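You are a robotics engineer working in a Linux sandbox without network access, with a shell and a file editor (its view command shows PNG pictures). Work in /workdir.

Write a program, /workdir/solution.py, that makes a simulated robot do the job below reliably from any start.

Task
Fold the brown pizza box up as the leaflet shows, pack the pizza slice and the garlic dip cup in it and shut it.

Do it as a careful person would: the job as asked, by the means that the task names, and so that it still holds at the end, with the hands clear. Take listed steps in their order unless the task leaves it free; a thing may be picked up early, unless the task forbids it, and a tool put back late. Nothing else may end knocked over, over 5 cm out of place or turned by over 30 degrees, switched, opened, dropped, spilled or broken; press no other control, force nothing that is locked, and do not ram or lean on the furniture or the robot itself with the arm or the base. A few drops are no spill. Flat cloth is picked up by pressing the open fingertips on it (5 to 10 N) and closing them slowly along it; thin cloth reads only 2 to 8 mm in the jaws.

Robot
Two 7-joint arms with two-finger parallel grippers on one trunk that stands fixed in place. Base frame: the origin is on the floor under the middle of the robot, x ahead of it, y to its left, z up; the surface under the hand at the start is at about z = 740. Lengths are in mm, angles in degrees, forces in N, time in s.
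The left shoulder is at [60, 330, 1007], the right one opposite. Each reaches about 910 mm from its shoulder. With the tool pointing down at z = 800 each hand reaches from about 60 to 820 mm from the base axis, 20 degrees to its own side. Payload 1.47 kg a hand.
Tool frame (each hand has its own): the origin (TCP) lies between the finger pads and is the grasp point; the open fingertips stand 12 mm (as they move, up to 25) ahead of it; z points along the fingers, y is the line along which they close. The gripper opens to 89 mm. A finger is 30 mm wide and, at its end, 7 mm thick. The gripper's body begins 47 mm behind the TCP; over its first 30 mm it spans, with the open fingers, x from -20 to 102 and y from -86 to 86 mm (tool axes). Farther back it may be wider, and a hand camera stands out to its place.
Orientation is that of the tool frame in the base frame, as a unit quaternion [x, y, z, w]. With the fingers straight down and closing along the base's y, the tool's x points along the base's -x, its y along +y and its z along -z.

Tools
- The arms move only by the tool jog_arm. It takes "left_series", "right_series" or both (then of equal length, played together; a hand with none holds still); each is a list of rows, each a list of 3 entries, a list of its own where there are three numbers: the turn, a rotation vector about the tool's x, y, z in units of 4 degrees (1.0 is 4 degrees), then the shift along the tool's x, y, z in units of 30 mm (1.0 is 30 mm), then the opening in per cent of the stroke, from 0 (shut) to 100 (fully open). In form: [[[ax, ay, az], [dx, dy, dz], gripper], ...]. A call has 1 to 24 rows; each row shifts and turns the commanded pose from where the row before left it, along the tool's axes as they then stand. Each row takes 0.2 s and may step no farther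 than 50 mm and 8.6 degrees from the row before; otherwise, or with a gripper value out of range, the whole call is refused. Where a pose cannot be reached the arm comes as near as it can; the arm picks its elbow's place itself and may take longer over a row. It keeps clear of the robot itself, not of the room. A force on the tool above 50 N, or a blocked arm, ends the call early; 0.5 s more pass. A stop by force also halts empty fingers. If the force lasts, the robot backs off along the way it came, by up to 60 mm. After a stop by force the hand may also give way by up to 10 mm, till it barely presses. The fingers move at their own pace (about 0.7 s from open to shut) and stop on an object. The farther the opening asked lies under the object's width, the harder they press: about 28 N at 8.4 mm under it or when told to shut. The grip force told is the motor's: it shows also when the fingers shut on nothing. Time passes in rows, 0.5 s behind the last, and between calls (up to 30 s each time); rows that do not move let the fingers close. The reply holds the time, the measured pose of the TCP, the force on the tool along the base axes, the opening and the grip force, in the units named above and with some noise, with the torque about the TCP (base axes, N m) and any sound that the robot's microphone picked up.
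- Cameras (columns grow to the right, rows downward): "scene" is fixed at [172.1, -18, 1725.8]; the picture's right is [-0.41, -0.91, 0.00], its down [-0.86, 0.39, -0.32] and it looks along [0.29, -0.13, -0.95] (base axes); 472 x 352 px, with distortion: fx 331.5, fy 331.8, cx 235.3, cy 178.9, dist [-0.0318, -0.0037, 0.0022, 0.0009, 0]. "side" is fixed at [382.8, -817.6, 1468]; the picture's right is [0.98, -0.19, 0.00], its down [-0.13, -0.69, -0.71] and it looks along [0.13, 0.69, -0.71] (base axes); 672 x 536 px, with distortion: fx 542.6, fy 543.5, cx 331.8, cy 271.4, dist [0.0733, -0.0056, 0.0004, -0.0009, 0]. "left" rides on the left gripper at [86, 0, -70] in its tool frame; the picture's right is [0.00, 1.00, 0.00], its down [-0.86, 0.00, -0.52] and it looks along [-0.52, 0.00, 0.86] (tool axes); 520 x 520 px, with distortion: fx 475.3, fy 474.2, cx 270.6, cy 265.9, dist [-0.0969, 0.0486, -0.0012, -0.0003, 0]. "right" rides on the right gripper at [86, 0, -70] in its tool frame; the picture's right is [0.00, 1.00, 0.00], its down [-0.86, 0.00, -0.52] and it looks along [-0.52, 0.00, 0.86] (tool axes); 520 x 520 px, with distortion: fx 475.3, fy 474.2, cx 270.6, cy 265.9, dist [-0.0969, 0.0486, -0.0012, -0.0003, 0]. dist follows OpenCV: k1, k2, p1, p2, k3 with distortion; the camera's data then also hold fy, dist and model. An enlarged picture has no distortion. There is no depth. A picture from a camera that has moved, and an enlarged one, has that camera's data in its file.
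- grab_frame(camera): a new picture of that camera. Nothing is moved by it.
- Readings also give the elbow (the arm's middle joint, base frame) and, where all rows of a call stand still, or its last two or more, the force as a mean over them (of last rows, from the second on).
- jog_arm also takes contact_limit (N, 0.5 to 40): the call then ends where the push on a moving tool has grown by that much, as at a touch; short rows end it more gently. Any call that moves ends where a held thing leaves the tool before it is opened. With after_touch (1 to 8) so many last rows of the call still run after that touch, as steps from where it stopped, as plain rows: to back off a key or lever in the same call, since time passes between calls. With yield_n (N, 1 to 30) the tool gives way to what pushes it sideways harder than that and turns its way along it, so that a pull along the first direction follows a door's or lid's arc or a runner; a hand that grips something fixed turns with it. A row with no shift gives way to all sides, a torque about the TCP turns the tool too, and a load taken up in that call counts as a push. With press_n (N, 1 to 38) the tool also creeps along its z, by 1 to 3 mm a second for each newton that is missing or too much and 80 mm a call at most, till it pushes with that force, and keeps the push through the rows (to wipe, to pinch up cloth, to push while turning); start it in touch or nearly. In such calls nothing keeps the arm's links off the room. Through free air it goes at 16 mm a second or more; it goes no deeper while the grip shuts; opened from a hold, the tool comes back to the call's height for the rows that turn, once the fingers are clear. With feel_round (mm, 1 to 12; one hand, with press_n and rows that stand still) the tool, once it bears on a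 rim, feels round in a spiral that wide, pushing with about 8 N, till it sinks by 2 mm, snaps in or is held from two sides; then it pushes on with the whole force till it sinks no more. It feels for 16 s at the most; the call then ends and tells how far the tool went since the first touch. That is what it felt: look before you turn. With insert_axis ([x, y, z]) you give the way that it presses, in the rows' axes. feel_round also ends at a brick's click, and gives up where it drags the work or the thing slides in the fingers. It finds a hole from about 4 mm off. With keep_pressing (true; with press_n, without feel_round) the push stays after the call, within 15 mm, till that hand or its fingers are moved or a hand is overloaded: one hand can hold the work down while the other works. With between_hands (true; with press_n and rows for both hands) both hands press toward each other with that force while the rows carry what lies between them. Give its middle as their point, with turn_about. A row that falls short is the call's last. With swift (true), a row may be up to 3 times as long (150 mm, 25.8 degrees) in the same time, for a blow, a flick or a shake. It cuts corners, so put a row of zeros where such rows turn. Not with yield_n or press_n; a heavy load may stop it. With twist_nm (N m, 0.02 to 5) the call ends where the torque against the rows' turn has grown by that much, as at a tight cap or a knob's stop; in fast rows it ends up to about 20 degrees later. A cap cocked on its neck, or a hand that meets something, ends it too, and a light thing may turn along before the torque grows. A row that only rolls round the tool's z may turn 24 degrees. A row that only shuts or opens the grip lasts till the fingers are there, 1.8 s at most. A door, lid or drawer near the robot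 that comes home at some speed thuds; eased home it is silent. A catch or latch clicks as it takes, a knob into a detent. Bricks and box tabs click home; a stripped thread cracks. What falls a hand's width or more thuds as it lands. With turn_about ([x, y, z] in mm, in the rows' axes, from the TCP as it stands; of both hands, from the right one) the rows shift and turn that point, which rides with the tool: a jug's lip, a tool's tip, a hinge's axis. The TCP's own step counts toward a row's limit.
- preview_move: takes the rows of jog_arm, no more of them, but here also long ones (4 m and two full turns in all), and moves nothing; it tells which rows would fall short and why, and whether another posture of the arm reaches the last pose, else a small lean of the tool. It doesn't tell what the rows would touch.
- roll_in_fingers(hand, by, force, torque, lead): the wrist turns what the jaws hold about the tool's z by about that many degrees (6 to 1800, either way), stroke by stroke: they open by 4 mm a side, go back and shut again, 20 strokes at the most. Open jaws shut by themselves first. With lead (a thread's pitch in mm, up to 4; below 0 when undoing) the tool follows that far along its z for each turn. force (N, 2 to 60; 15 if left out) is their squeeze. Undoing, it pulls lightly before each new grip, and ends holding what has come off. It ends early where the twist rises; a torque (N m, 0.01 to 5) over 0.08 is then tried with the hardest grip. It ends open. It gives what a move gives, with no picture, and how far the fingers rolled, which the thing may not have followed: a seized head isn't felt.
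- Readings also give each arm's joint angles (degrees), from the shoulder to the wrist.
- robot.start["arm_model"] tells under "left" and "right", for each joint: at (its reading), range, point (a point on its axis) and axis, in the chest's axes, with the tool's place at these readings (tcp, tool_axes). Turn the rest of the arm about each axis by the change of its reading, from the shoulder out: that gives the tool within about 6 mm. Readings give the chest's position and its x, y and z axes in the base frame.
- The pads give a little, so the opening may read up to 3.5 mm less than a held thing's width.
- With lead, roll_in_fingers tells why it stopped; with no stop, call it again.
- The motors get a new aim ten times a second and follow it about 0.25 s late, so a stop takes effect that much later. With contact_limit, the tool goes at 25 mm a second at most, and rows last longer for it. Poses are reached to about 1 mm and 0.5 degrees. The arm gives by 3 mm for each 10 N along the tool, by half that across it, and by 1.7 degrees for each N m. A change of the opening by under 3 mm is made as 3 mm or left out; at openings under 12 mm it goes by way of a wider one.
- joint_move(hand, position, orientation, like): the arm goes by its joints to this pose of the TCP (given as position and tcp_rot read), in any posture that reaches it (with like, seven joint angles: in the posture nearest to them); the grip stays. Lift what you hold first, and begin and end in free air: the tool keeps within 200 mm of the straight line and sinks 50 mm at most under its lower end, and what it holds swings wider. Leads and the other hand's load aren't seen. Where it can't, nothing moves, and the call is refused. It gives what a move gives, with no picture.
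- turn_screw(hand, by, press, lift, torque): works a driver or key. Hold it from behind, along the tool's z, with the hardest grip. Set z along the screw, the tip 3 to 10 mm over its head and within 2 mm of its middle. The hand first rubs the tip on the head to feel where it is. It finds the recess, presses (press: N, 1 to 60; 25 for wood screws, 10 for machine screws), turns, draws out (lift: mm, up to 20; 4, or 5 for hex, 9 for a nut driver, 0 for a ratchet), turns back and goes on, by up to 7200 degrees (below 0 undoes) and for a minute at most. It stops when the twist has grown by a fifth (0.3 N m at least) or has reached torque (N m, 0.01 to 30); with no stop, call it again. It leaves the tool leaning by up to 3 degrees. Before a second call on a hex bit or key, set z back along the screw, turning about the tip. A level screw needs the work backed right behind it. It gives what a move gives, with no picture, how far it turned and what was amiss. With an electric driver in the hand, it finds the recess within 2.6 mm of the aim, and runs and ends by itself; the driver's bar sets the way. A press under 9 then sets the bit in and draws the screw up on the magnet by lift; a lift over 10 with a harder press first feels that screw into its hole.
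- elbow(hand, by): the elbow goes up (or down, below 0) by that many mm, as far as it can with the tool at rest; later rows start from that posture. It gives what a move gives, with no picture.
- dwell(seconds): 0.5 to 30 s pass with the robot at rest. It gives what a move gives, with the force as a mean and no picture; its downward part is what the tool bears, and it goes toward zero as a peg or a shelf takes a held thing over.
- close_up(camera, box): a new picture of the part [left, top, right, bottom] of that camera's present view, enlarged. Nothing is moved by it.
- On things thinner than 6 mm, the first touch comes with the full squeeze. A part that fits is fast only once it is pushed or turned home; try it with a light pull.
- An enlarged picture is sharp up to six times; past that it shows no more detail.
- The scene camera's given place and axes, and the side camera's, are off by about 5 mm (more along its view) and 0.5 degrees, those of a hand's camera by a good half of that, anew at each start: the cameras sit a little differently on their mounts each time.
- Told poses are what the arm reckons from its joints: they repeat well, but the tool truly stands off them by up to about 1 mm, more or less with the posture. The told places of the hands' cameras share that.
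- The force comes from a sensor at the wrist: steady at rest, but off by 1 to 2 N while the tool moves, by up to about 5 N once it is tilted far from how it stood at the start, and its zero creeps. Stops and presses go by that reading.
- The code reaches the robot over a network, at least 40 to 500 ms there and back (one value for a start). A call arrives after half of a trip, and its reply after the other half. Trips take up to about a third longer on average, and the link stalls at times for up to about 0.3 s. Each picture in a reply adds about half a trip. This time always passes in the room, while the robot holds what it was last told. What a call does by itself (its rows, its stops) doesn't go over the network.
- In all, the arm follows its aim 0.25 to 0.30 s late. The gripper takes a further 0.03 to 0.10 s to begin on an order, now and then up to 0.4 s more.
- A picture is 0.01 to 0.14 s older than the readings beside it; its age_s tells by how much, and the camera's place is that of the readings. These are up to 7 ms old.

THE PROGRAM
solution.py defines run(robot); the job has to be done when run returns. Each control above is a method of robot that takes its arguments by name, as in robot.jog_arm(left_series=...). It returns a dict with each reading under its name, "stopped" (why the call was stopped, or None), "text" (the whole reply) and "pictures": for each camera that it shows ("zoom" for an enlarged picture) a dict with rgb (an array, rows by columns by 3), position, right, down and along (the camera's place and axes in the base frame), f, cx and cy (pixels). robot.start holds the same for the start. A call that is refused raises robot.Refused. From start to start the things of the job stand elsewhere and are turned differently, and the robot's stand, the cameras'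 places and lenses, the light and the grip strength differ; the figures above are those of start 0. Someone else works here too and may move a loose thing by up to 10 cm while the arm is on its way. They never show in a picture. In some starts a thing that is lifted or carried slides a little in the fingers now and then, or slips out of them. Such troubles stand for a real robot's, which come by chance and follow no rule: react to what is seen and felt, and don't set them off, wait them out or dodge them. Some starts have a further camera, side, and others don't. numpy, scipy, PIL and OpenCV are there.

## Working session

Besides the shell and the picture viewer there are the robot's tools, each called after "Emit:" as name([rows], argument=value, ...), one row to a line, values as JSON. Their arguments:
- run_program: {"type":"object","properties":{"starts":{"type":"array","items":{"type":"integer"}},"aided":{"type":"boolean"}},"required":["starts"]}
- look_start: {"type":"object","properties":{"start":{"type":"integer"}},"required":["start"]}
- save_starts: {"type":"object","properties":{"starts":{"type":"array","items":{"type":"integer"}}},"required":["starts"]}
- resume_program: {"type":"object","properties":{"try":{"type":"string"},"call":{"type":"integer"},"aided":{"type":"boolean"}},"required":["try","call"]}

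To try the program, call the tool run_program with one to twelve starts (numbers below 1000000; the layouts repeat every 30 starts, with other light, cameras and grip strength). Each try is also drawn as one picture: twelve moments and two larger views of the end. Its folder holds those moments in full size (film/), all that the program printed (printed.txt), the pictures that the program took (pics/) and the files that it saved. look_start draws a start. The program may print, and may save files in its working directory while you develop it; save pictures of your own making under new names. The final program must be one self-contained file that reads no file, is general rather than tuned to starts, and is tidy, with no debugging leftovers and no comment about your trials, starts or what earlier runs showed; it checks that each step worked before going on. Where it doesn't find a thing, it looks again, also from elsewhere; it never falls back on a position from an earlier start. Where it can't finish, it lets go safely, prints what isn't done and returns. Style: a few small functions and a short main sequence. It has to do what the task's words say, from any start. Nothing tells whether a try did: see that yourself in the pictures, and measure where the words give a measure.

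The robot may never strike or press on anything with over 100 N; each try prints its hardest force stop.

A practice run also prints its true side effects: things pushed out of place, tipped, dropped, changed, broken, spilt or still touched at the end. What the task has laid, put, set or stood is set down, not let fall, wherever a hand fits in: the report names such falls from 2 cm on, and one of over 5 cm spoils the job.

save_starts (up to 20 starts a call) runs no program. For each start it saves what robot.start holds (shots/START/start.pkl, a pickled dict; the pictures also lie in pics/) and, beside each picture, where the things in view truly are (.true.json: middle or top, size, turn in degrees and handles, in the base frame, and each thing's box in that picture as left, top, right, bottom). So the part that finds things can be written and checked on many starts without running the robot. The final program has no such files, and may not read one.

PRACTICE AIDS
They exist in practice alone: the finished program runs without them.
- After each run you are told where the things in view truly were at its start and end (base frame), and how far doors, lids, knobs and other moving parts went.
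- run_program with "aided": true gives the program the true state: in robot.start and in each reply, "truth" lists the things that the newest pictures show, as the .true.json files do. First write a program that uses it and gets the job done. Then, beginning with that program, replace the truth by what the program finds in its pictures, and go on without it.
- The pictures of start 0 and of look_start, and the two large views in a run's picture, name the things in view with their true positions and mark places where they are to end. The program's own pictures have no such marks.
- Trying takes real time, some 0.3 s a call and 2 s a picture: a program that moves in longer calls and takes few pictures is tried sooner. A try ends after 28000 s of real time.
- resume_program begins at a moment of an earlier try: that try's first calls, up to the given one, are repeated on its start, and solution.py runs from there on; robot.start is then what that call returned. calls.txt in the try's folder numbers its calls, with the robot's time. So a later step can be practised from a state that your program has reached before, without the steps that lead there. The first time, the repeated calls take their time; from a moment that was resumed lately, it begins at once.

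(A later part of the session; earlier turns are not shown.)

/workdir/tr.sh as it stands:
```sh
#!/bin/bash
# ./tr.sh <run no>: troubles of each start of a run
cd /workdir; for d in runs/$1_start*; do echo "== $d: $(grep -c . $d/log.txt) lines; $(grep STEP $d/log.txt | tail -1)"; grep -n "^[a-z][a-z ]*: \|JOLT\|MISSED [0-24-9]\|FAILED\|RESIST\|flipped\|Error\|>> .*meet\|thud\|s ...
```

Emit:
run_program(starts=[34,82,97,44,102,107,109,103], aided=true)

```text
start 34: the program ran to its end; ended at 881 s after 431 calls; force stops 0; side effects: none; picture: runs/083_start34/film.png
truly, at the start (base frame, mm): brown pizza box middle [471.0, -180.0, 741.0], turned 167.0 degrees; pizza slice middle [548.0, 257.0, 750.0], turned 53.0 degrees; brown pizza box inside top [471.0, -182.0, 743.0], turned 167.0 degrees; garlic dip cup middle [502.0, 82.0, 752.0], turned -70.0 degrees; brown pizza box inner wall middle [509.0, -14.0, 741.0], turned to 0.0 degrees (shut 90.0, open 0.0); brown pizza box right side middle [363.0, -156.0, 741.0], turned to 0.0 degrees (shut 90.0, open 0.0); brown pizza box back wall middle [446.0, -293.0, 741.0], turned to -0.0 degrees (shut 90.0, open 0.0); brown pizza box wall top middle [503.0, -40.0, 741.0], turned to -0.0 degrees (shut 90.0, open 0.0); brown pizza box right front ear middle [389.0, -41.0, 741.0], turned to -0.0 degrees (shut 90.0, open 0.0); brown pizza box right back ear middle [338.0, -268.0, 741.0], turned to 0.0 degrees (shut 90.0, open 0.0); brown pizza box front wall middle [497.0, -67.0, 741.0], turned to -0.0 degrees (shut 90.0, open 0.0); brown pizza box left side middle [579.0, -204.0, 741.0], turned to 0.0 degrees (shut 90.0, open 0.0); brown pizza box left back ear middle [554.0, -316.0, 741.0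], turned to 0.0 degrees (shut 90.0, open 0.0); brown pizza box lid middle [422.0, -401.0, 741.0], turned to 0.0 degrees (shut 90.0, open 0.0); brown pizza box left front ear middle [605.0, -90.0, 741.0], turned to -0.0 degrees (shut 90.0, open 0.0); brown pizza box right lid wing middle [323.0, -382.0, 741.0], turned to 0.0 degrees (shut 90.0, open 0.0)
truly, at the end (base frame, mm): brown pizza box middle [468.0, -117.0, 741.0], turned -180.0 degrees; pizza slice middle [436.0, -124.0, 753.0], turned 0.0 degrees; brown pizza box inside top [468.0, -119.0, 743.0], turned -180.0 degrees; garlic dip cup middle [506.0, -122.0, 755.0], turned -21.0 degrees; brown pizza box wall top middle [468.0, -29.0, 790.0], turned to 82.3 degrees (shut 90.0, open 0.0); brown pizza box front wall middle [468.0, -25.0, 766.0], turned to 89.5 degrees (shut 90.0, open 0.0); brown pizza box inner wall middle [468.0, -33.0, 767.0], turned to 96.8 degrees (shut 90.0, open 0.0); brown pizza box lid flap middle [468.0, -37.0, 763.0], turned to 85.6 degrees (shut 90.0, open 0.0); brown pizza box left front ear middle [525.0, -29.0, 766.0], turned to 89.6 degrees (shut 90.0, open 0.0); brown pizza box right front ear middle [410.0, -29.0, 765.0], turned to 89.6 degrees (shut 90.0, open 0.0); brown pizza box lid middle [468.0, -124.0, 786.0], turned to 94.2 degrees (shut 90.0, open 0.0); brown pizza box right lid wing middle [388.0, -122.0, 767.0], turned to 94.9 degrees (shut 90.0, open 0.0); brown pizza box left lid wing middle [548.0, -121.0, 767.0], turned to 95.6 degrees (shut 90.0, open 0.0); brown pizza box right side middle [382.0, -118.0, 766.0], turned to 90.2 degrees (shut 90.0, open 0.0); brown pizza box left side middle [555.0, -117.0, 766.0], turned to 89.6 degrees (shut 90.0, open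 0.0); brown pizza box back wall middle [469.0, -210.0, 766.0], turned to 87.9 degrees (shut 90.0, open 0.0)
truly, parts that move: brown pizza box inner wall turns from 90 (shut) to 0 (open) degrees: 0 at the start, 0 to 109.5 on the way, 96.8 at the end; brown pizza box right side turns from 90 (shut) to 0 (open) degrees: 0 at the start, 0 to 156.5 on the way, 90.2 at the end; brown pizza box back wall turns from 90 (shut) to 0 (open) degrees: -0 at the start, -1.5 to 90.5 on the way, 87.9 at the end; brown pizza box wall top turns from 90 (shut) to 0 (open) degrees: -0 at the start, -0.1 to 97.6 on the way, 82.3 at the end; brown pizza box right front ear turns from 90 (shut) to 0 (open) degrees: -0 at the start, -64.6 to 145.2 on the way, 89.6 at the end; brown pizza box right back ear turns from 90 (shut) to 0 (open) degrees: 0 at the start, -64.6 to 152 on the way, 89.5 at the end; brown pizza box front wall turns from 90 (shut) to 0 (open) degrees: -0 at the start, -0.2 to 90.6 on the way, 89.5 at the end; brown pizza box left side turns from 90 (shut) to 0 (open) degrees: 0 at the start, 0 to 146.8 on the way, 89.6 at the end

start 82: the program ran to its end; ended at 736 s after 405 calls; force stops 0; side effects: none; picture: runs/083_start82/film.png
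truly, at the start (base frame, mm): brown pizza box middle [515.0, -68.0, 741.0], turned 170.0 degrees; pizza slice middle [648.0, 172.0, 750.0], turned 39.0 degrees; brown pizza box inside top [515.0, -70.0, 743.0], turned 170.0 degrees; garlic dip cup middle [421.0, 157.0, 752.0], turned -80.0 degrees; brown pizza box right back ear middle [387.0, -163.0, 741.0], turned to 0.0 degrees (shut 90.0, open 0.0); brown pizza box back wall middle [496.0, -182.0, 741.0], turned to -0.0 degrees (shut 90.0, open 0.0); brown pizza box right lid wing middle [378.0, -278.0, 741.0], turned to 0.0 degrees (shut 90.0, open 0.0); brown pizza box right side middle [406.0, -50.0, 741.0], turned to 0.0 degrees (shut 90.0, open 0.0); brown pizza box lid middle [478.0, -291.0, 741.0], turned to 0.0 degrees (shut 90.0, open 0.0); brown pizza box left back ear middle [605.0, -200.0, 741.0], turned to 0.0 degrees (shut 90.0, open 0.0); brown pizza box left lid wing middle [576.0, -311.0, 741.0], turned to 0.0 degrees (shut 90.0, open 0.0); brown pizza box left side middle [624.0, -87.0, 741.0], turned to 0.0 degrees (shut 90.0, open 0.0); brown pizza box lid flap middle [460.0, -396.0, 741.0], turned to 0.0 degrees (shut 90.0, open 0.0); brown pizza box right front ear middle [426.0, 66.0, 741.0], turned to -0.0 degrees (shut 90.0, open 0.0); brown pizza box front wall middle [535.0, 46.0, 741.0], turned to -0.0 degrees (shut 90.0, open 0.0); brown pizza box inner wall middle [544.0, 99.0, 741.0], turned to 0.0 degrees (shut 90.0, open 0.0)
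truly, at the end (base frame, mm): brown pizza box middle [520.0, -115.0, 741.0], turned 179.0 degrees; pizza slice middle [487.0, -123.0, 753.0], turned -1.0 degrees; brown pizza box inside top [520.0, -117.0, 743.0], turned 179.0 degrees; garlic dip cup middle [555.0, -123.0, 755.0], turned -35.0 degrees; brown pizza box wall top middle [522.0, -27.0, 790.0], turned to 80.7 degrees (shut 90.0, open 0.0); brown pizza box front wall middle [522.0, -23.0, 766.0], turned to 89.5 degrees (shut 90.0, open 0.0); brown pizza box inner wall middle [521.0, -30.0, 767.0], turned to 98.3 degrees (shut 90.0, open 0.0); brown pizza box lid flap middle [521.0, -35.0, 763.0], turned to 85.1 degrees (shut 90.0, open 0.0); brown pizza box right front ear middle [464.0, -26.0, 765.0], turned to 89.6 degrees (shut 90.0, open 0.0); brown pizza box left front ear middle [579.0, -28.0, 766.0], turned to 89.6 degrees (shut 90.0, open 0.0); brown pizza box lid middle [520.0, -122.0, 786.0], turned to 94.6 degrees (shut 90.0, open 0.0); brown pizza box right lid wing middle [439.0, -118.0, 767.0], turned to 94.2 degrees (shut 90.0, open 0.0); brown pizza box right side middle [433.0, -113.0, 766.0], turned to 90.2 degrees (shut 90.0, open 0.0); brown pizza box left lid wing middle [600.0, -121.0, 767.0], turned to 94.8 degrees (shut 90.0, open 0.0); brown pizza box left side middle [606.0, -117.0, 766.0], turned to 90.0 degrees (shut 90.0, open 0.0); brown pizza box back wall middle [518.0, -208.0, 766.0], turned to 87.5 degrees (shut 90.0, open 0.0)
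truly, parts that move: brown pizza box right back ear turns from 90 (shut) to 0 (open) degrees: 0 at the start, -60.7 to 153.2 on the way, 89.4 at the end; brown pizza box back wall turns from 90 (shut) to 0 (open) degrees: -0 at the start, -0.1 to 90.5 on the way, 87.5 at the end; brown pizza box right lid wing turns from 90 (shut) to 0 (open) degrees: 0 at the start, 0 to 160.6 on the way, 94.2 at the end; brown pizza box right side turns from 90 (shut) to 0 (open) degrees: 0 at the start, 0 to 155.3 on the way, 90.2 at the end; brown pizza box lid turns from 90 (shut) to 0 (open) degrees: 0 at the start, -1.4 to 94.7 on the way, 94.6 at the end; brown pizza box left back ear turns from 90 (shut) to 0 (open) degrees: 0 at the start, -30.6 to 150.1 on the way, 89.4 at the end; brown pizza box left lid wing turns from 90 (shut) to 0 (open) degrees: 0 at the start, 0 to 161.9 on the way, 94.8 at the end; brown pizza box left side turns from 90 (shut) to 0 (open) degrees: 0 at the start, 0 to 147.5 on the way, 90 at the end

start 97: the program ran to its end; ended at 875 s after 432 calls; force stops 0; side effects: pizza slice broken; picture: runs/083_start97/film.png
truly, at the start (base frame, mm): brown pizza box middle [405.0, 31.0, 741.0], turned -154.0 degrees; pizza slice middle [632.0, 328.0, 750.0], turned -101.0 degrees; brown pizza box inside top [406.0, 29.0, 743.0], turned -154.0 degrees; garlic dip cup middle [461.0, 267.0, 752.0], turned -85.0 degrees; brown pizza box back wall middle [455.0, -74.0, 741.0], turned to -0.0 degrees (shut 90.0, open 0.0); brown pizza box right side middle [305.0, -17.0, 741.0], turned to 0.0 degrees (shut 90.0, open 0.0); brown pizza box right back ear middle [355.0, -121.0, 741.0], turned to 0.0 degrees (shut 90.0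, open 0.0); brown pizza box left side middle [505.0, 78.0, 741.0], turned to 0.0 degrees (shut 90.0, open 0.0); brown pizza box left back ear middle [554.0, -26.0, 741.0], turned to 0.0 degrees (shut 90.0, open 0.0); brown pizza box front wall middle [355.0, 135.0, 741.0], turned to -0.0 degrees (shut 90.0, open 0.0); brown pizza box right front ear middle [255.0, 89.0, 741.0], turned to -0.0 degrees (shut 90.0, open 0.0); brown pizza box lid middle [503.0, -174.0, 741.0], turned to 0.0 degrees (shut 90.0, open 0.0); brown pizza box wall top middle [343.0, 160.0, 741.0], turned to -0.0 degrees (shut 90.0, open 0.0); brown pizza box right lid wing middle [413.0, -220.0, 741.0], turned to 0.0 degrees (shut 90.0, open 0.0); brown pizza box inner wall middle [332.0, 184.0, 741.0], turned to 0.0 degrees (shut 90.0, open 0.0); brown pizza box left front ear middle [454.0, 184.0, 741.0], turned to -0.0 degrees (shut 90.0, open 0.0)
truly, at the end (base frame, mm): brown pizza box middle [442.0, -119.0, 741.0], turned -176.0 degrees; pizza slice middle [410.0, -128.0, 753.0], turned -176.0 degrees; brown pizza box inside top [442.0, -121.0, 743.0], turned -176.0 degrees; garlic dip cup middle [477.0, -123.0, 755.0], turned -53.0 degrees; brown pizza box wall top middle [436.0, -31.0, 790.0], turned to 81.0 degrees (shut 90.0, open 0.0); brown pizza box front wall middle [435.0, -28.0, 766.0], turned to 89.5 degrees (shut 90.0, open 0.0); brown pizza box inner wall middle [436.0, -35.0, 767.0], turned to 98.1 degrees (shut 90.0, open 0.0); brown pizza box lid flap middle [436.0, -39.0, 763.0], turned to 85.1 degrees (shut 90.0, open 0.0); brown pizza box left front ear middle [493.0, -27.0, 766.0], turned to 89.6 degrees (shut 90.0, open 0.0); brown pizza box right front ear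 middle [379.0, -35.0, 765.0], turned to 89.6 degrees (shut 90.0, open 0.0); brown pizza box lid middle [442.0, -126.0, 786.0], turned to 94.6 degrees (shut 90.0, open 0.0); brown pizza box right lid wing middle [362.0, -129.0, 767.0], turned to 95.7 degrees (shut 90.0, open 0.0); brown pizza box right side middle [356.0, -125.0, 766.0], turned to 90.8 degrees (shut 90.0, open 0.0); brown pizza box left side middle [528.0, -113.0, 766.0], turned to 89.7 degrees (shut 90.0, open 0.0); brown pizza box left lid wing middle [523.0, -118.0, 767.0], turned to 93.5 degrees (shut 90.0, open 0.0); brown pizza box back wall middle [448.0, -212.0, 766.0], turned to 87.5 degrees (shut 90.0, open 0.0)
truly, parts that move: brown pizza box back wall turns from 90 (shut) to 0 (open) degrees: -0 at the start, -0.2 to 90.5 on the way, 87.5 at the end; brown pizza box right side turns from 90 (shut) to 0 (open) degrees: 0 at the start, 0 to 156.5 on the way, 90.8 at the end; brown pizza box right back ear turns from 90 (shut) to 0 (open) degrees: 0 at the start, -64.6 to 152.3 on the way, 89.5 at the end; brown pizza box left side turns from 90 (shut) to 0 (open) degrees: 0 at the start, 0 to 149 on the way, 89.7 at the end; brown pizza box left back ear turns from 90 (shut) to 0 (open) degrees: 0 at the start, -36.9 to 150.1 on the way, 89.4 at the end; brown pizza box front wall turns from 90 (shut) to 0 (open) degrees: -0 at the start, -0.1 to 90.6 on the way, 89.5 at the end; brown pizza box right front ear turns from 90 (shut) to 0 (open) degrees: -0 at the start, -64.6 to 144.7 on the way, 89.6 at the end; brown pizza box lid turns from 90 (shut) to 0 (open) degrees: 0 at the start, -1.3 to 94.6 on the way, 94.6 at the end

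start 44: the program ran to its end; ended at 871 s after 462 calls; force stops 0; side effects: none; picture: runs/083_start44/film.png
truly, at the start (base frame, mm): brown pizza box middle [474.0, -7.0, 741.0], turned -165.0 degrees; pizza slice middle [651.0, 331.0, 750.0], turned -4.0 degrees; brown pizza box inside top [475.0, -9.0, 743.0], turned -165.0 degrees; garlic dip cup middle [382.0, 245.0, 752.0], turned -46.0 degrees; brown pizza box right side middle [367.0, -36.0, 741.0], turned to 0.0 degrees (shut 90.0, open 0.0); brown pizza box back wall middle [505.0, -119.0, 741.0], turned to -0.0 degrees (shut 90.0, open 0.0); brown pizza box left side middle [581.0, 22.0, 741.0], turned to 0.0 degrees (shut 90.0, open 0.0); brown pizza box right back ear middle [398.0, -148.0, 741.0], turned to 0.0 degrees (shut 90.0, open 0.0); brown pizza box front wall middle [444.0, 104.0, 741.0], turned to -0.0 degrees (shut 90.0, open 0.0); brown pizza box left back ear middle [611.0, -90.0, 741.0], turned to 0.0 degrees (shut 90.0, open 0.0); brown pizza box wall top middle [437.0, 131.0, 741.0], turned to -0.0 degrees (shut 90.0, open 0.0); brown pizza box right front ear middle [337.0, 77.0, 741.0], turned to -0.0 degrees (shut 90.0, open 0.0); brown pizza box left front ear middle [550.0, 135.0, 741.0], turned to -0.0 degrees (shut 90.0, open 0.0); brown pizza box inner wall middle [430.0, 157.0, 741.0], turned to 0.0 degrees (shut 90.0, open 0.0); brown pizza box lid middle [534.0, -226.0, 741.0], turned to 0.0 degrees (shut 90.0, open 0.0); brown pizza box right lid wing middle [437.0, -255.0, 741.0], turned to 0.0 degrees (shut 90.0, open 0.0)
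truly, at the end (base frame, mm): brown pizza box middle [471.0, -115.0, 741.0], turned -175.0 degrees; brown pizza box inside top [471.0, -116.0, 743.0], turned -175.0 degrees; brown pizza box wall top middle [464.0, -27.0, 790.0], turned to 81.2 degrees (shut 90.0, open 0.0); brown pizza box front wall middle [463.0, -23.0, 766.0], turned to 89.5 degrees (shut 90.0, open 0.0); brown pizza box inner wall middle [464.0, -30.0, 767.0], turned to 97.9 degrees (shut 90.0, open 0.0); brown pizza box lid flap middle [464.0, -35.0, 763.0], turned to 85.1 degrees (shut 90.0, open 0.0); brown pizza box right front ear middle [407.0, -31.0, 765.0], turned to 89.6 degrees (shut 90.0, open 0.0); brown pizza box left front ear middle [521.0, -22.0, 766.0], turned to 89.6 degrees (shut 90.0, open 0.0); brown pizza box lid middle [471.0, -122.0, 786.0], turned to 94.6 degrees (shut 90.0, open 0.0); brown pizza box right side middle [385.0, -122.0, 766.0], turned to 90.6 degrees (shut 90.0, open 0.0); brown pizza box right lid wing middle [391.0, -126.0, 767.0], turned to 93.9 degrees (shut 90.0, open 0.0); brown pizza box left lid wing middle [551.0, -113.0, 767.0], turned to 95.6 degrees (shut 90.0, open 0.0); brown pizza box left side middle [557.0, -108.0, 766.0], turned to 89.6 degrees (shut 90.0, open 0.0); brown pizza box back wall middle [478.0, -207.0, 766.0], turned to 87.5 degrees (shut 90.0, open 0.0); brown pizza box right back ear middle [419.0, -208.0, 765.0], turned to 89.5 degrees (shut 90.0, open 0.0); brown pizza box left back ear middle [537.0, -198.0, 766.0], turned to 89.4 degrees (shut 90.0, open 0.0)
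truly, parts that move: brown pizza box right side turns from 90 (shut) to 0 (open) degrees: 0 at the start, 0 to 154.8 on the way, 90.6 at the end; brown pizza box back wall turns from 90 (shut) to 0 (open) degrees: -0 at the start, -0.1 to 90.5 on the way, 87.5 at the end; brown pizza box left side turns from 90 (shut) to 0 (open) degrees: 0 at the start, 0 to 149.1 on the way, 89.6 at the end; brown pizza box right back ear turns from 90 (shut) to 0 (open) degrees: 0 at the start, -58.8 to 150.8 on the way, 89.5 at the end; brown pizza box front wall turns from 90 (shut) to 0 (open) degrees: -0 at the start, -0.2 to 90.5 on the way, 89.5 at the end; brown pizza box left back ear turns from 90 (shut) to 0 (open) degrees: 0 at the start, -37.5 to 149.8 on the way, 89.4 at the end; brown pizza box wall top turns from 90 (shut) to 0 (open) degrees: -0 at the start, -0.4 to 97.7 on the way, 81.2 at the end; brown pizza box right front ear turns from 90 (shut) to 0 (open) degrees: -0 at the start, -58.9 to 145.7 on the way, 89.6 at the end

start 102: the program ran to its end; ended at 741 s after 406 calls; force stops 0; side effects: none; picture: runs/083_start102/film.png
truly, at the start (base frame, mm): brown pizza box middle [456.0, -120.0, 741.0], turned 170.0 degrees; pizza slice middle [573.0, 193.0, 750.0], turned -77.0 degrees; brown pizza box inside top [455.0, -122.0, 743.0], turned 170.0 degrees; garlic dip cup middle [404.0, 149.0, 752.0], turned 108.0 degrees; brown pizza box left side middle [565.0, -140.0, 741.0], turned to 0.0 degrees (shut 90.0, open 0.0); brown pizza box left back ear middle [544.0, -253.0, 741.0], turned to 0.0 degrees (shut 90.0, open 0.0); brown pizza box left front ear middle [585.0, -24.0, 741.0], turned to -0.0 degrees (shut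 90.0, open 0.0); brown pizza box back wall middle [436.0, -234.0, 741.0], turned to -0.0 degrees (shut 90.0, open 0.0); brown pizza box front wall middle [476.0, -6.0, 741.0], turned to -0.0 degrees (shut 90.0, open 0.0); brown pizza box wall top middle [480.0, 21.0, 741.0], turned to -0.0 degrees (shut 90.0, open 0.0); brown pizza box right side middle [347.0, -101.0, 741.0], turned to 0.0 degrees (shut 90.0, open 0.0); brown pizza box inner wall middle [485.0, 47.0, 741.0], turned to 0.0 degrees (shut 90.0, open 0.0); pizza box leaflet middle [806.0, -209.0, 873.0], turned -87.0 degrees; brown pizza box left lid wing middle [515.0, -364.0, 741.0], turned to 0.0 degrees (shut 90.0, open 0.0); brown pizza box right back ear middle [327.0, -215.0, 741.0], turned to 0.0 degrees (shut 90.0, open 0.0); brown pizza box right front ear middle [367.0, 14.0, 741.0], turned to -0.0 degrees (shut 90.0, open 0.0)
truly, at the end (base frame, mm): brown pizza box middle [455.0, -121.0, 741.0], turned 178.0 degrees; pizza slice middle [424.0, -125.0, 753.0], turned 178.0 degrees; brown pizza box inside top [454.0, -123.0, 743.0], turned 178.0 degrees; garlic dip cup middle [490.0, -129.0, 755.0], turned 153.0 degrees; brown pizza box wall top middle [458.0, -33.0, 790.0], turned to 80.7 degrees (shut 90.0, open 0.0); brown pizza box front wall middle [458.0, -29.0, 766.0], turned to 89.5 degrees (shut 90.0, open 0.0); brown pizza box inner wall middle [458.0, -37.0, 767.0], turned to 98.3 degrees (shut 90.0, open 0.0); brown pizza box lid flap middle [458.0, -41.0, 763.0], turned to 85.1 degrees (shut 90.0, open 0.0); brown pizza box left front ear middle [516.0, -35.0, 766.0], turned to 89.6 degrees (shut 90.0, open 0.0); brown pizza box right front ear middle [401.0, -30.0, 765.0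], turned to 89.6 degrees (shut 90.0, open 0.0); brown pizza box lid middle [454.0, -128.0, 786.0], turned to 94.6 degrees (shut 90.0, open 0.0); brown pizza box left lid wing middle [535.0, -129.0, 767.0], turned to 94.8 degrees (shut 90.0, open 0.0); brown pizza box right lid wing middle [374.0, -122.0, 767.0], turned to 95.6 degrees (shut 90.0, open 0.0); brown pizza box left side middle [541.0, -125.0, 766.0], turned to 89.8 degrees (shut 90.0, open 0.0); brown pizza box right side middle [368.0, -118.0, 766.0], turned to 90.5 degrees (shut 90.0, open 0.0); brown pizza box back wall middle [451.0, -214.0, 766.0], turned to 87.5 degrees (shut 90.0, open 0.0)
truly, parts that move: brown pizza box left side turns from 90 (shut) to 0 (open) degrees: 0 at the start, 0 to 149.6 on the way, 89.8 at the end; brown pizza box left back ear turns from 90 (shut) to 0 (open) degrees: 0 at the start, -39.5 to 150.2 on the way, 89.4 at the end; brown pizza box left front ear turns from 90 (shut) to 0 (open) degrees: -0 at the start, -39.5 to 146.1 on the way, 89.6 at the end; brown pizza box back wall turns from 90 (shut) to 0 (open) degrees: -0 at the start, -0 to 90.5 on the way, 87.5 at the end; brown pizza box front wall turns from 90 (shut) to 0 (open) degrees: -0 at the start, -0.2 to 90.5 on the way, 89.5 at the end; brown pizza box wall top turns from 90 (shut) to 0 (open) degrees: -0 at the start, -0 to 97.3 on the way, 80.7 at the end; brown pizza box right side turns from 90 (shut) to 0 (open) degrees: 0 at the start, 0 to 156 on the way, 90.5 at the end; brown pizza box inner wall turns from 90 (shut) to 0 (open) degrees: 0 at the start, 0 to 105.3 on the way, 98.3 at the end

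start 107: the program ran to its end; ended at 897 s after 459 calls; force stops 0; side effects: pizza slice broken; picture: runs/083_start107/film.png
truly, at the start (base frame, mm): brown pizza box middle [489.0, -157.0, 741.0], turned -169.0 degrees; pizza slice middle [537.0, 212.0, 750.0], turned -137.0 degrees; brown pizza box inside top [489.0, -159.0, 743.0], turned -169.0 degrees; garlic dip cup middle [374.0, 197.0, 752.0], turned 44.0 degrees; brown pizza box left back ear middle [620.0, -248.0, 741.0], turned to 0.0 degrees (shut 90.0, open 0.0); pizza box leaflet middle [788.0, -136.0, 873.0], turned -89.0 degrees; brown pizza box back wall middle [512.0, -271.0, 741.0], turned to -0.0 degrees (shut 90.0, open 0.0); brown pizza box left lid wing middle [633.0, -362.0, 741.0], turned to 0.0 degrees (shut 90.0, open 0.0); brown pizza box left side middle [597.0, -135.0, 741.0], turned to 0.0 degrees (shut 90.0, open 0.0); brown pizza box lid middle [534.0, -379.0, 741.0], turned to 0.0 degrees (shut 90.0, open 0.0); brown pizza box right back ear middle [403.0, -292.0, 741.0], turned to 0.0 degrees (shut 90.0, open 0.0); brown pizza box right lid wing middle [435.0, -402.0, 741.0], turned to 0.0 degrees (shut 90.0, open 0.0); brown pizza box left front ear middle [574.0, -20.0, 741.0], turned to -0.0 degrees (shut 90.0, open 0.0); brown pizza box lid flap middle [555.0, -483.0, 741.0], turned to 0.0 degrees (shut 90.0, open 0.0); brown pizza box right side middle [380.0, -179.0, 741.0], turned to 0.0 degrees (shut 90.0, open 0.0); brown pizza box front wall middle [466.0, -44.0, 741.0], turned to -0.0 degrees (shut 90.0, open 0.0)
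truly, at the end (base frame, mm): brown pizza box middle [466.0, -119.0, 741.0], turned -178.0 degrees; pizza slice middle [435.0, -125.0, 753.0], turned -178.0 degrees; brown pizza box inside top [467.0, -121.0, 743.0], turned -178.0 degrees; garlic dip cup middle [503.0, -124.0, 755.0], turned 89.0 degrees; brown pizza box wall top middle [463.0, -31.0, 790.0], turned to 80.7 degrees (shut 90.0, open 0.0); brown pizza box front wall middle [463.0, -27.0, 766.0], turned to 89.5 degrees (shut 90.0, open 0.0); brown pizza box inner wall middle [463.0, -34.0, 767.0], turned to 98.3 degrees (shut 90.0, open 0.0); brown pizza box lid flap middle [463.0, -39.0, 763.0], turned to 85.1 degrees (shut 90.0, open 0.0); brown pizza box left front ear middle [520.0, -28.0, 766.0], turned to 89.6 degrees (shut 90.0, open 0.0); brown pizza box right front ear middle [406.0, -33.0, 765.0], turned to 89.6 degrees (shut 90.0, open 0.0); brown pizza box lid middle [467.0, -126.0, 786.0], turned to 94.6 degrees (shut 90.0, open 0.0); brown pizza box left lid wing middle [547.0, -120.0, 767.0], turned to 94.2 degrees (shut 90.0, open 0.0); brown pizza box left side middle [553.0, -115.0, 766.0], turned to 89.6 degrees (shut 90.0, open 0.0); brown pizza box right side middle [380.0, -123.0, 766.0], turned to 90.8 degrees (shut 90.0, open 0.0); brown pizza box right lid wing middle [386.0, -127.0, 767.0], turned to 93.4 degrees (shut 90.0, open 0.0); brown pizza box back wall middle [470.0, -212.0, 766.0], turned to 87.5 degrees (shut 90.0, open 0.0)
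truly, parts that move: brown pizza box left back ear turns from 90 (shut) to 0 (open) degrees: 0 at the start, -28.3 to 150.1 on the way, 89.4 at the end; brown pizza box back wall turns from 90 (shut) to 0 (open) degrees: -0 at the start, -0 to 90.5 on the way, 87.5 at the end; brown pizza box left lid wing turns from 90 (shut) to 0 (open) degrees: 0 at the start, 0 to 160.2 on the way, 94.2 at the end; brown pizza box left side turns from 90 (shut) to 0 (open) degrees: 0 at the start, 0 to 146.9 on the way, 89.6 at the end; brown pizza box lid turns from 90 (shut) to 0 (open) degrees: 0 at the start, -1.4 to 94.7 on the way, 94.6 at the end; brown pizza box right back ear turns from 90 (shut) to 0 (open) degrees: 0 at the start, -60.8 to 153.3 on the way, 89.5 at the end; brown pizza box right lid wing turns from 90 (shut) to 0 (open) degrees: 0 at the start, 0 to 158.3 on the way, 93.4 at the end; brown pizza box left front ear turns from 90 (shut) to 0 (open) degrees: -0 at the start, -28.4 to 144.9 on the way, 89.6 at the end

start 109: the program ran to its end; ended at 795 s after 431 calls; force stops 0; side effects: none; picture: runs/083_start109/film.png
truly, at the start (base frame, mm): brown pizza box middle [484.0, -18.0, 741.0], turned -179.0 degrees; pizza slice middle [528.0, 315.0, 750.0], turned 83.0 degrees; brown pizza box inside top [484.0, -19.0, 743.0], turned -179.0 degrees; garlic dip cup middle [536.0, 229.0, 752.0], turned -94.0 degrees; brown pizza box left side middle [594.0, -16.0, 741.0], turned to 0.0 degrees (shut 90.0, open 0.0); brown pizza box left back ear middle [596.0, -132.0, 741.0], turned to 0.0 degrees (shut 90.0, open 0.0); brown pizza box back wall middle [485.0, -133.0, 741.0], turned to -0.0 degrees (shut 90.0, open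 0.0); brown pizza box left front ear middle [593.0, 101.0, 741.0], turned to -0.0 degrees (shut 90.0, open 0.0); brown pizza box front wall middle [482.0, 98.0, 741.0], turned to -0.0 degrees (shut 90.0, open 0.0); brown pizza box right side middle [373.0, -19.0, 741.0], turned to 0.0 degrees (shut 90.0, open 0.0); brown pizza box wall top middle [482.0, 125.0, 741.0], turned to -0.0 degrees (shut 90.0, open 0.0); brown pizza box right back ear middle [375.0, -134.0, 741.0], turned to 0.0 degrees (shut 90.0, open 0.0); brown pizza box inner wall middle [482.0, 152.0, 741.0], turned to 0.0 degrees (shut 90.0, open 0.0); brown pizza box left lid wing middle [587.0, -246.0, 741.0], turned to 0.0 degrees (shut 90.0, open 0.0); brown pizza box lid middle [487.0, -244.0, 741.0], turned to 0.0 degrees (shut 90.0, open 0.0); brown pizza box right front ear middle [372.0, 98.0, 741.0], turned to -0.0 degrees (shut 90.0, open 0.0)
truly, at the end (base frame, mm): brown pizza box middle [464.0, -118.0, 741.0], turned -180.0 degrees; pizza slice middle [430.0, -125.0, 753.0], turned 0.0 degrees; brown pizza box inside top [464.0, -120.0, 743.0], turned -180.0 degrees; garlic dip cup middle [498.0, -125.0, 755.0], turned -62.0 degrees; brown pizza box wall top middle [463.0, -30.0, 790.0], turned to 81.4 degrees (shut 90.0, open 0.0); brown pizza box front wall middle [463.0, -26.0, 766.0], turned to 89.5 degrees (shut 90.0, open 0.0); brown pizza box inner wall middle [463.0, -33.0, 767.0], turned to 97.7 degrees (shut 90.0, open 0.0); brown pizza box lid flap middle [463.0, -38.0, 763.0], turned to 85.1 degrees (shut 90.0, open 0.0); brown pizza box right front ear middle [407.0, -30.0, 765.0], turned to 89.6 degrees (shut 90.0, open 0.0); brown pizza box left front ear middle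 [521.0, -29.0, 766.0], turned to 89.6 degrees (shut 90.0, open 0.0); brown pizza box lid middle [464.0, -125.0, 786.0], turned to 94.6 degrees (shut 90.0, open 0.0); brown pizza box right side middle [378.0, -119.0, 766.0], turned to 90.9 degrees (shut 90.0, open 0.0); brown pizza box right lid wing middle [383.0, -123.0, 767.0], turned to 94.7 degrees (shut 90.0, open 0.0); brown pizza box left lid wing middle [544.0, -122.0, 767.0], turned to 95.1 degrees (shut 90.0, open 0.0); brown pizza box left side middle [550.0, -118.0, 766.0], turned to 89.9 degrees (shut 90.0, open 0.0); brown pizza box back wall middle [464.0, -211.0, 766.0], turned to 87.5 degrees (shut 90.0, open 0.0)
truly, parts that move: brown pizza box left side turns from 90 (shut) to 0 (open) degrees: 0 at the start, 0 to 147.1 on the way, 89.9 at the end; brown pizza box left back ear turns from 90 (shut) to 0 (open) degrees: 0 at the start, -29.1 to 151.5 on the way, 89.4 at the end; brown pizza box back wall turns from 90 (shut) to 0 (open) degrees: -0 at the start, -0.2 to 90.5 on the way, 87.5 at the end; brown pizza box left front ear turns from 90 (shut) to 0 (open) degrees: -0 at the start, -29.1 to 143.4 on the way, 89.6 at the end; brown pizza box front wall turns from 90 (shut) to 0 (open) degrees: -0 at the start, -0.1 to 90.5 on the way, 89.5 at the end; brown pizza box right side turns from 90 (shut) to 0 (open) degrees: 0 at the start, 0 to 155.6 on the way, 90.9 at the end; brown pizza box wall top turns from 90 (shut) to 0 (open) degrees: -0 at the start, -0 to 97.5 on the way, 81.4 at the end; brown pizza box right back ear turns from 90 (shut) to 0 (open) degrees: 0 at the start, -61.4 to 150.7 on the way, 89.5 at the end

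start 103: the program ran to its end; ended at 898 s after 463 calls; force stops 0; side effects: none; picture: runs/083_start103/film.png
truly, at the start (base frame, mm): brown pizza box middle [369.0, -182.0, 741.0], turned -178.0 degrees; pizza slice middle [493.0, 158.0, 750.0], turned 92.0 degrees; brown pizza box inside top [369.0, -183.0, 743.0], turned -178.0 degrees; garlic dip cup middle [434.0, 63.0, 752.0], turned -105.0 degrees; brown pizza box left back ear middle [484.0, -293.0, 741.0], turned to 0.0 degrees (shut 90.0, open 0.0); brown pizza box left lid wing middle [478.0, -407.0, 741.0], turned to 0.0 degrees (shut 90.0, open 0.0); brown pizza box back wall middle [373.0, -297.0, 741.0], turned to -0.0 degrees (shut 90.0, open 0.0); brown pizza box lid middle [377.0, -408.0, 741.0], turned to 0.0 degrees (shut 90.0, open 0.0); brown pizza box left side middle [480.0, -178.0, 741.0], turned to 0.0 degrees (shut 90.0, open 0.0); brown pizza box right back ear middle [263.0, -301.0, 741.0], turned to 0.0 degrees (shut 90.0, open 0.0); brown pizza box right lid wing middle [277.0, -415.0, 741.0], turned to 0.0 degrees (shut 90.0, open 0.0); brown pizza box lid flap middle [381.0, -514.0, 741.0], turned to 0.0 degrees (shut 90.0, open 0.0); brown pizza box inner wall middle [363.0, -12.0, 741.0], turned to 0.0 degrees (shut 90.0, open 0.0); pizza box leaflet middle [728.0, -173.0, 873.0], turned -72.0 degrees; brown pizza box wall top middle [364.0, -39.0, 741.0], turned to -0.0 degrees (shut 90.0, open 0.0); brown pizza box right side middle [258.0, -186.0, 741.0], turned to 0.0 degrees (shut 90.0, open 0.0)
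truly, at the end (base frame, mm): brown pizza box middle [454.0, -118.0, 741.0], turned -180.0 degrees; pizza slice middle [423.0, -126.0, 753.0], turned 0.0 degrees; brown pizza box inside top [454.0, -120.0, 743.0], turned -180.0 degrees; garlic dip cup middle [490.0, -124.0, 755.0], turned -49.0 degrees; brown pizza box wall top middle [454.0, -30.0, 790.0], turned to 82.6 degrees (shut 90.0, open 0.0); brown pizza box front wall middle [454.0, -27.0, 766.0], turned to 89.5 degrees (shut 90.0, open 0.0); brown pizza box inner wall middle [454.0, -34.0, 767.0], turned to 96.5 degrees (shut 90.0, open 0.0); brown pizza box lid flap middle [454.0, -38.0, 763.0], turned to 85.1 degrees (shut 90.0, open 0.0); brown pizza box right front ear middle [397.0, -30.0, 765.0], turned to 89.6 degrees (shut 90.0, open 0.0); brown pizza box left front ear middle [511.0, -30.0, 766.0], turned to 89.6 degrees (shut 90.0, open 0.0); brown pizza box lid middle [454.0, -126.0, 786.0], turned to 94.6 degrees (shut 90.0, open 0.0); brown pizza box right side middle [368.0, -119.0, 766.0], turned to 91.1 degrees (shut 90.0, open 0.0); brown pizza box right lid wing middle [374.0, -123.0, 767.0], turned to 95.0 degrees (shut 90.0, open 0.0); brown pizza box left lid wing middle [535.0, -123.0, 767.0], turned to 94.3 degrees (shut 90.0, open 0.0); brown pizza box left side middle [541.0, -118.0, 766.0], turned to 90.0 degrees (shut 90.0, open 0.0); brown pizza box back wall middle [454.0, -211.0, 766.0], turned to 87.5 degrees (shut 90.0, open 0.0)
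truly, parts that move: brown pizza box left back ear turns from 90 (shut) to 0 (open) degrees: 0 at the start, -52.3 to 149.7 on the way, 89.4 at the end; brown pizza box left lid wing turns from 90 (shut) to 0 (open) degrees: 0 at the start, 0 to 160.2 on the way, 94.3 at the end; brown pizza box back wall turns from 90 (shut) to 0 (open) degrees: -0 at the start, -1.8 to 90.5 on the way, 87.5 at the end; brown pizza box lid turns from 90 (shut) to 0 (open) degrees: 0 at the start, -1.3 to 94.7 on the way, 94.6 at the end; brown pizza box left side turns from 90 (shut) to 0 (open) degrees: 0 at the start, 0 to 153 on the way, 90 at the end; brown pizza box right back ear turns from 90 (shut) to 0 (open) degrees: 0 at the start, -68 to 151.2 on the way, 89.5 at the end; brown pizza box right lid wing turns from 90 (shut) to 0 (open) degrees: 0 at the start, 0 to 161.2 on the way, 95 at the end; brown pizza box lid flap turns from 90 (shut) to 0 (open) degrees: 0 at the start, 0 to 118.1 on the way, 85.1 at the end
```

```bash
cd /workdir; ./tr.sh 083; for s in 97 107 34 82 44 102 109 103; do echo "== $s"; sed -n '/STEP 15/,/STEP 16/p' runs/083_start$s/log.txt | grep -v '^locate\|STEP' | cut -c1-190 | grep "grip\|over\|down\|food.*err" | tail -4; done
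```

```text
== runs/083_start102: 234 lines; STEP 18  #406 t=741 at [ 454.9 -121.6] -3
233:end [-0.1 -0.1] #405 t=739 box[0.  0.6] yaw0.5 | Rfe=90 Lfe=90 fw=90 wt=81 iw=98 Rbe=90 Lbe=89 bw=88 lid=95 Rw=96 Lw=95 fl=85
== runs/083_start103: 249 lines; STEP 18  #463 t=898 at [ 453.7 -118.2] 0
208:pack the slice: the pizza slice is not between the fingers
248:end [-0.1 -0.1] #462 t=896 box[0.3 0.2] yaw-0.2 | Rfe=90 Lfe=90 fw=90 wt=83 iw=96 Rbe=90 Lbe=89 bw=88 lid=95 Rw=95 Lw=94 fl=85
== runs/083_start107: 249 lines; STEP 18  #459 t=897 at [ 466.3 -118.8] 2
199:MISSED 5   #350 t=691 box[ -0.5 -11.9] yaw-0.3 tilt29 | Rs=91 Ls=89 fw=90 wt=81 iw=98 Rbe=87 Lbe=85 bw=29 Rw=93 Lw=94 fl=68
208:pack the slice: stopped in row 9 (left hand): the held thing left the tool; the commanded pose is now the measured one
248:end [-0.1 -0.1] #458 t=895 box[-0.3 -0.2] yaw-0.2 | Rfe=90 Lfe=90 fw=90 wt=81 iw=98 Rbe=90 Lbe=89 bw=88 lid=95 Rw=93 Lw=94 fl=85
== runs/083_start109: 239 lines; STEP 18  #431 t=795 at [ 463.6 -118. ] 0
238:end [-0.1 -0.1] #430 t=793 box[0.4 0. ] yaw-0.3 | Rfe=90 Lfe=90 fw=90 wt=81 iw=98 Rbe=90 Lbe=89 bw=88 lid=95 Rw=95 Lw=95 fl=85
== runs/083_start34: 238 lines; STEP 18  #431 t=880 at [ 468.8 -117.8] 0
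237:end [-0.1 -0.1] #430 t=878 box[-0.8  0.8] yaw-0.2 | Rfe=90 Lfe=90 fw=90 wt=82 iw=97 Rbe=90 Lbe=89 bw=88 lid=94 Rw=95 Lw=96 fl=86
== runs/083_start44: 252 lines; STEP 18  #462 t=871 at [ 470.7 -115.3] 5
194:MISSED 2   #327 t=625 box[  0.4 -12.5] yaw-0.5 tilt30 | Rs=91 Ls=90 fw=90 wt=81 iw=98 Rbe=86 Lbe=85 bw=30 Rw=94 Lw=96 fl=68
215:pack the cup: stopped in row 21 (left hand): the held thing left the tool; the commanded pose is now the measured one
222:RESIST     L p[ 40.6 121.2  58.9] e[0. 0. 0.] F[0.5 0.9 1. ] g69.7 | Rs=91 Ls=90 Rfe=90 Lfe=90 fw=90 wt=81 iw=98 Rbe=86 Lbe=85 bw=31 lid=-1 Lw=96
223:pack the cup: something resists the left hand
251:end [-0.1 -0.1] #461 t=868 box[0.3 0.3] yaw0.2 | Rfe=90 Lfe=90 fw=90 wt=81 iw=98 Rbe=90 Lbe=89 bw=88 lid=95 Rw=94 Lw=96 fl=85
== runs/083_start82: 233 lines; STEP 18  #405 t=736 at [ 518.  -117.2] -1
192:MISSED 6   #327 t=594 box[  1.5 -11.1] yaw-0.5 tilt30 | Rs=90 Ls=90 fw=90 wt=81 iw=98 Rbe=87 Lbe=85 bw=29 Rw=94 Lw=95 fl=69
232:end [-0.1 -0.1] #404 t=734 box[2.  2.2] yaw0.2 | Rfe=90 Lfe=90 fw=90 wt=81 iw=98 Rbe=89 Lbe=89 bw=88 lid=95 Rw=94 Lw=95 fl=85
== runs/083_start97: 241 lines; STEP 18  #432 t=875 at [ 442.  -119.3] 4
240:end [-0.1 -0.1] #431 t=872 box[0.1 0.3] yaw0.3 | Rfe=90 Lfe=90 fw=90 wt=81 iw=98 Rbe=90 Lbe=89 bw=88 lid=95 Rw=96 Lw=94 fl=85
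== 97
food #364 pizza slice  true(box)[217.9 434.2  10. ] yaw165 tilt0 err[0.7 0.5] -0.3
grip 1.9   L p[217.5 434.2  24.9] e[ 0.1 -0.   0. ] F[-0.4 -0.8 -0.3] g44.8 | Rs=91 Lfe=90 fw=90 wt=81 iw=98 Rbe=86 Lbe=85 bw=28 lid=-1 Rw=96 Lw=94 fl=68
over 1.6   L p[-32.5  -4.9 113.9] e[-0.5  1.1  0.5] F[ 0.1 -0.5 -0.5] g44.8 | Rs=91 Ls=90 Rfe=90 Lfe=90 fw=90 wt=81 iw=98 Rbe=86 Lbe=85 bw=28 Rw=96 fl=68
down 2.1   L p[-32.2  -5.1  27.8] e[ 0.3 -0.2 -0.6] F[-0.2 -0.8  0.3] g44.8 | Rs=91 Ls=90 Rfe=90 Lfe=90 fw=90 wt=81 iw=98 Rbe=86 Lbe=85 bw=28 lid=-1 fl=68
== 107
food #393 pizza slice  true(box)[ 63.4 301.9  10. ] yaw124 tilt0 err[ 0.6 -0.3] 0.2
grip 3.0   L p[ 64.3 301.5  26.7] e[ 0.3 -0.1  0.9] F[ 0.4 -0.7  2.2] g44.9 | Rs=91 Ls=89 Rfe=90 Lfe=90 fw=90 wt=81 iw=98 Rbe=87 Lbe=85 Lw=94 fl=68
over 2.8   L p[-32.6  -5.7 113.5] e[-0.6  0.3  0.1] F[-0.2 -0.2  0.1] g44.9 | Rs=91 Ls=89 Rfe=90 Lfe=90 fw=90 wt=81 iw=98 Rbe=87 Lbe=85 bw=31 lid=-1 Rw=93
down 2.4   L p[-32.1  -5.3  29.1] e[0. 0. 0.] F[ 0.5 -0.6  0.8] g44.9 | Rs=91 Ls=89 Rfe=90 Lfe=90 fw=90 wt=81 iw=98 Rbe=87 Lbe=85 bw=31 lid=-1 Rw=93
== 34
food #364 pizza slice  true(box)[ 81.1 374.6  10. ] yaw143 tilt0 err[-0.1 -0.4] 0.1
grip 4.0   L p[ 80.9 373.6  27.4] e[-0.1 -0.6  1.6] F[0.2 0.2 2.5] g46.1 | Rfe=90 Lfe=90 fw=90 wt=82 iw=97 Rbe=86 Lbe=86 bw=31 lid=-1 Rw=95 Lw=96 fl=69
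over 3.6   L p[-32.   -6.3 114.8] e[-0.  -0.3  1.4] F[-0.1  0.  -0.9] g45.5 | Rs=90 Ls=89 Rfe=90 Lfe=90 fw=90 wt=82 iw=97 Rbe=86 Lbe=86 bw=31 Rw=95 fl=69
down 4.2   L p[-31.9  -5.7  35. ] e[0. 0. 0.] F[ 0.2  0.3 -0.5] g45.5 | Rs=90 Ls=89 Rfe=90 Lfe=90 fw=90 wt=82 iw=97 Rbe=86 Lbe=86 bw=31 lid=-1 fl=69
== 82
food #339 pizza slice  true(box)[120.3 290.8  10. ] yaw131 tilt0 err[-1.8 -0.7] 0.8
grip 4.5   L p[118.7 290.8  27.5] e[0.2 0.7 1.7] F[0.5 1.  2.5] g46.5 | Ls=90 Rfe=90 Lfe=90 fw=90 wt=81 iw=98 Lbe=85 bw=29 lid=-1 Rw=94 Lw=95 fl=68
over 4.3   L p[-31.5  -5.4 114.3] e[0.5 0.6 0.9] F[-0.1  0.4 -0.8] g45.9 | Rs=90 Ls=90 Rfe=90 Lfe=90 fw=90 wt=81 iw=98 Rbe=87 Lbe=85 bw=29 Rw=94 fl=68
down 4.0   L p[-31.5  -6.3  30.6] e[ 0.  -0.9  2.2] F[0.1 0.7 1.6] g45.9 | Rs=90 Ls=90 Rfe=90 Lfe=90 fw=90 wt=81 iw=98 Rbe=87 Lbe=85 bw=29 lid=-1 fl=68
== 44
food #340 pizza slice  true(box)[220.6 425.5  10. ] yaw81 tilt0 err[0.4 0.1] 0.6
grip 5.1   L p[221.4 426.1  26. ] e[0.4 0.5 0.2] F[1.2 0.3 2.2] g45.6 | Lfe=90 fw=90 wt=81 iw=98 Rbe=86 Lbe=85 bw=31 lid=-1 Rw=94 Lw=96 fl=68
over 4.8   L p[-32.9  -5.2 110.3] e[-0.9  0.8 -3.1] F[-0.1  0.4 -1.1] g45.1 | Rs=91 Ls=90 Rfe=90 Lfe=90 fw=90 wt=81 iw=98 Rbe=86 Lbe=85 bw=31 Rw=94 fl=68
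down 4.8   L p[-32.7  -4.9  29.1] e[0.1 0.3 0.7] F[-0.3  0.1 -0.1] g45.1 | Rs=91 Ls=90 Rfe=90 Lfe=90 fw=90 wt=81 iw=98 Rbe=86 Lbe=85 bw=31 lid=-1 fl=68
== 102
food #339 pizza slice  true(box)[104.7 320.9  10. ] yaw15 tilt0 err[1.2 0.4] -0.5
grip 4.7   L p[105.6 322.3  26.5] e[-0.3  1.   0.7] F[ 0.4 -0.4  2.7] g46.0 | Ls=90 Rfe=90 Lfe=90 fw=90 wt=81 iw=98 Lbe=85 bw=31 lid=-1 Rw=96 Lw=95 fl=68
over 4.5   L p[-31.9  -4.9 112.1] e[ 0.1  1.1 -1.3] F[-0.1 -0.  -0.6] g45.6 | Rs=90 Ls=90 Rfe=90 Lfe=90 fw=90 wt=81 iw=98 Rbe=86 Lbe=85 bw=31 Rw=96 fl=68
down 4.5   L p[-31.2  -5.1  29.5] e[0. 0. 0.] F[-0.1 -0.2  0.3] g45.6 | Rs=90 Ls=90 Rfe=90 Lfe=90 fw=90 wt=81 iw=98 Rbe=86 Lbe=85 bw=31 lid=-1 fl=68
== 109
food #364 pizza slice  true(box)[ 66.9 434.3  10. ] yaw173 tilt0 err[-0.1  0.1] 0.2
grip 4.2   L p[ 66.9 434.2  26.1] e[ 0.1 -0.2  0.3] F[ 0.5 -0.2  2.3] g45.7 | Rfe=90 Lfe=90 fw=90 wt=81 iw=98 Rbe=86 Lbe=85 bw=29 lid=-1 Rw=95 Lw=95 fl=68
over 3.5   L p[-33.1  -4.6 115.7] e[-1.1  1.4  2.3] F[ 0.1 -0.  -0.7] g45.7 | Rs=91 Ls=90 Rfe=90 Lfe=90 fw=90 wt=81 iw=98 Rbe=86 Lbe=85 bw=29 Rw=95 fl=68
down 4.7   L p[-33.2  -5.4  28.6] e[0. 0. 0.] F[ 0.1 -0.2  0.2] g45.7 | Rs=91 Ls=90 Rfe=90 Lfe=90 fw=90 wt=81 iw=98 Rbe=86 Lbe=85 bw=29 lid=-1 fl=68
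== 103
food #396 pizza slice  true(box)[119.  282.7  10. ] yaw0 tilt0 err[-2.  0.] 0.0
grip 4.7   L p[117.4 282.5  26.9] e[ 0.4 -0.2  1.1] F[ 1.  -0.8  3.1] g45.9 | Rs=91 Ls=90 Rfe=90 Lfe=90 fw=90 wt=82 iw=96 Rbe=87 Lbe=86 Lw=94 fl=69
over 3.8   L p[-30.   -6.  112.8] e[ 2.  -0.  -0.6] F[ 0.8  0.1 -0.6] g45.6 | Rs=91 Ls=90 Rfe=90 Lfe=90 fw=90 wt=82 iw=96 Rbe=87 Lbe=86 bw=31 lid=-1 Rw=95
down 4.4   L p[-30.9  -5.5  30. ] e[-0.9  0.5  1.6] F[0.6 0.2 0.6] g45.6 | Rs=91 Ls=90 Rfe=90 Lfe=90 fw=90 wt=82 iw=96 Rbe=87 Lbe=86 bw=31 lid=-1 Rw=95
```

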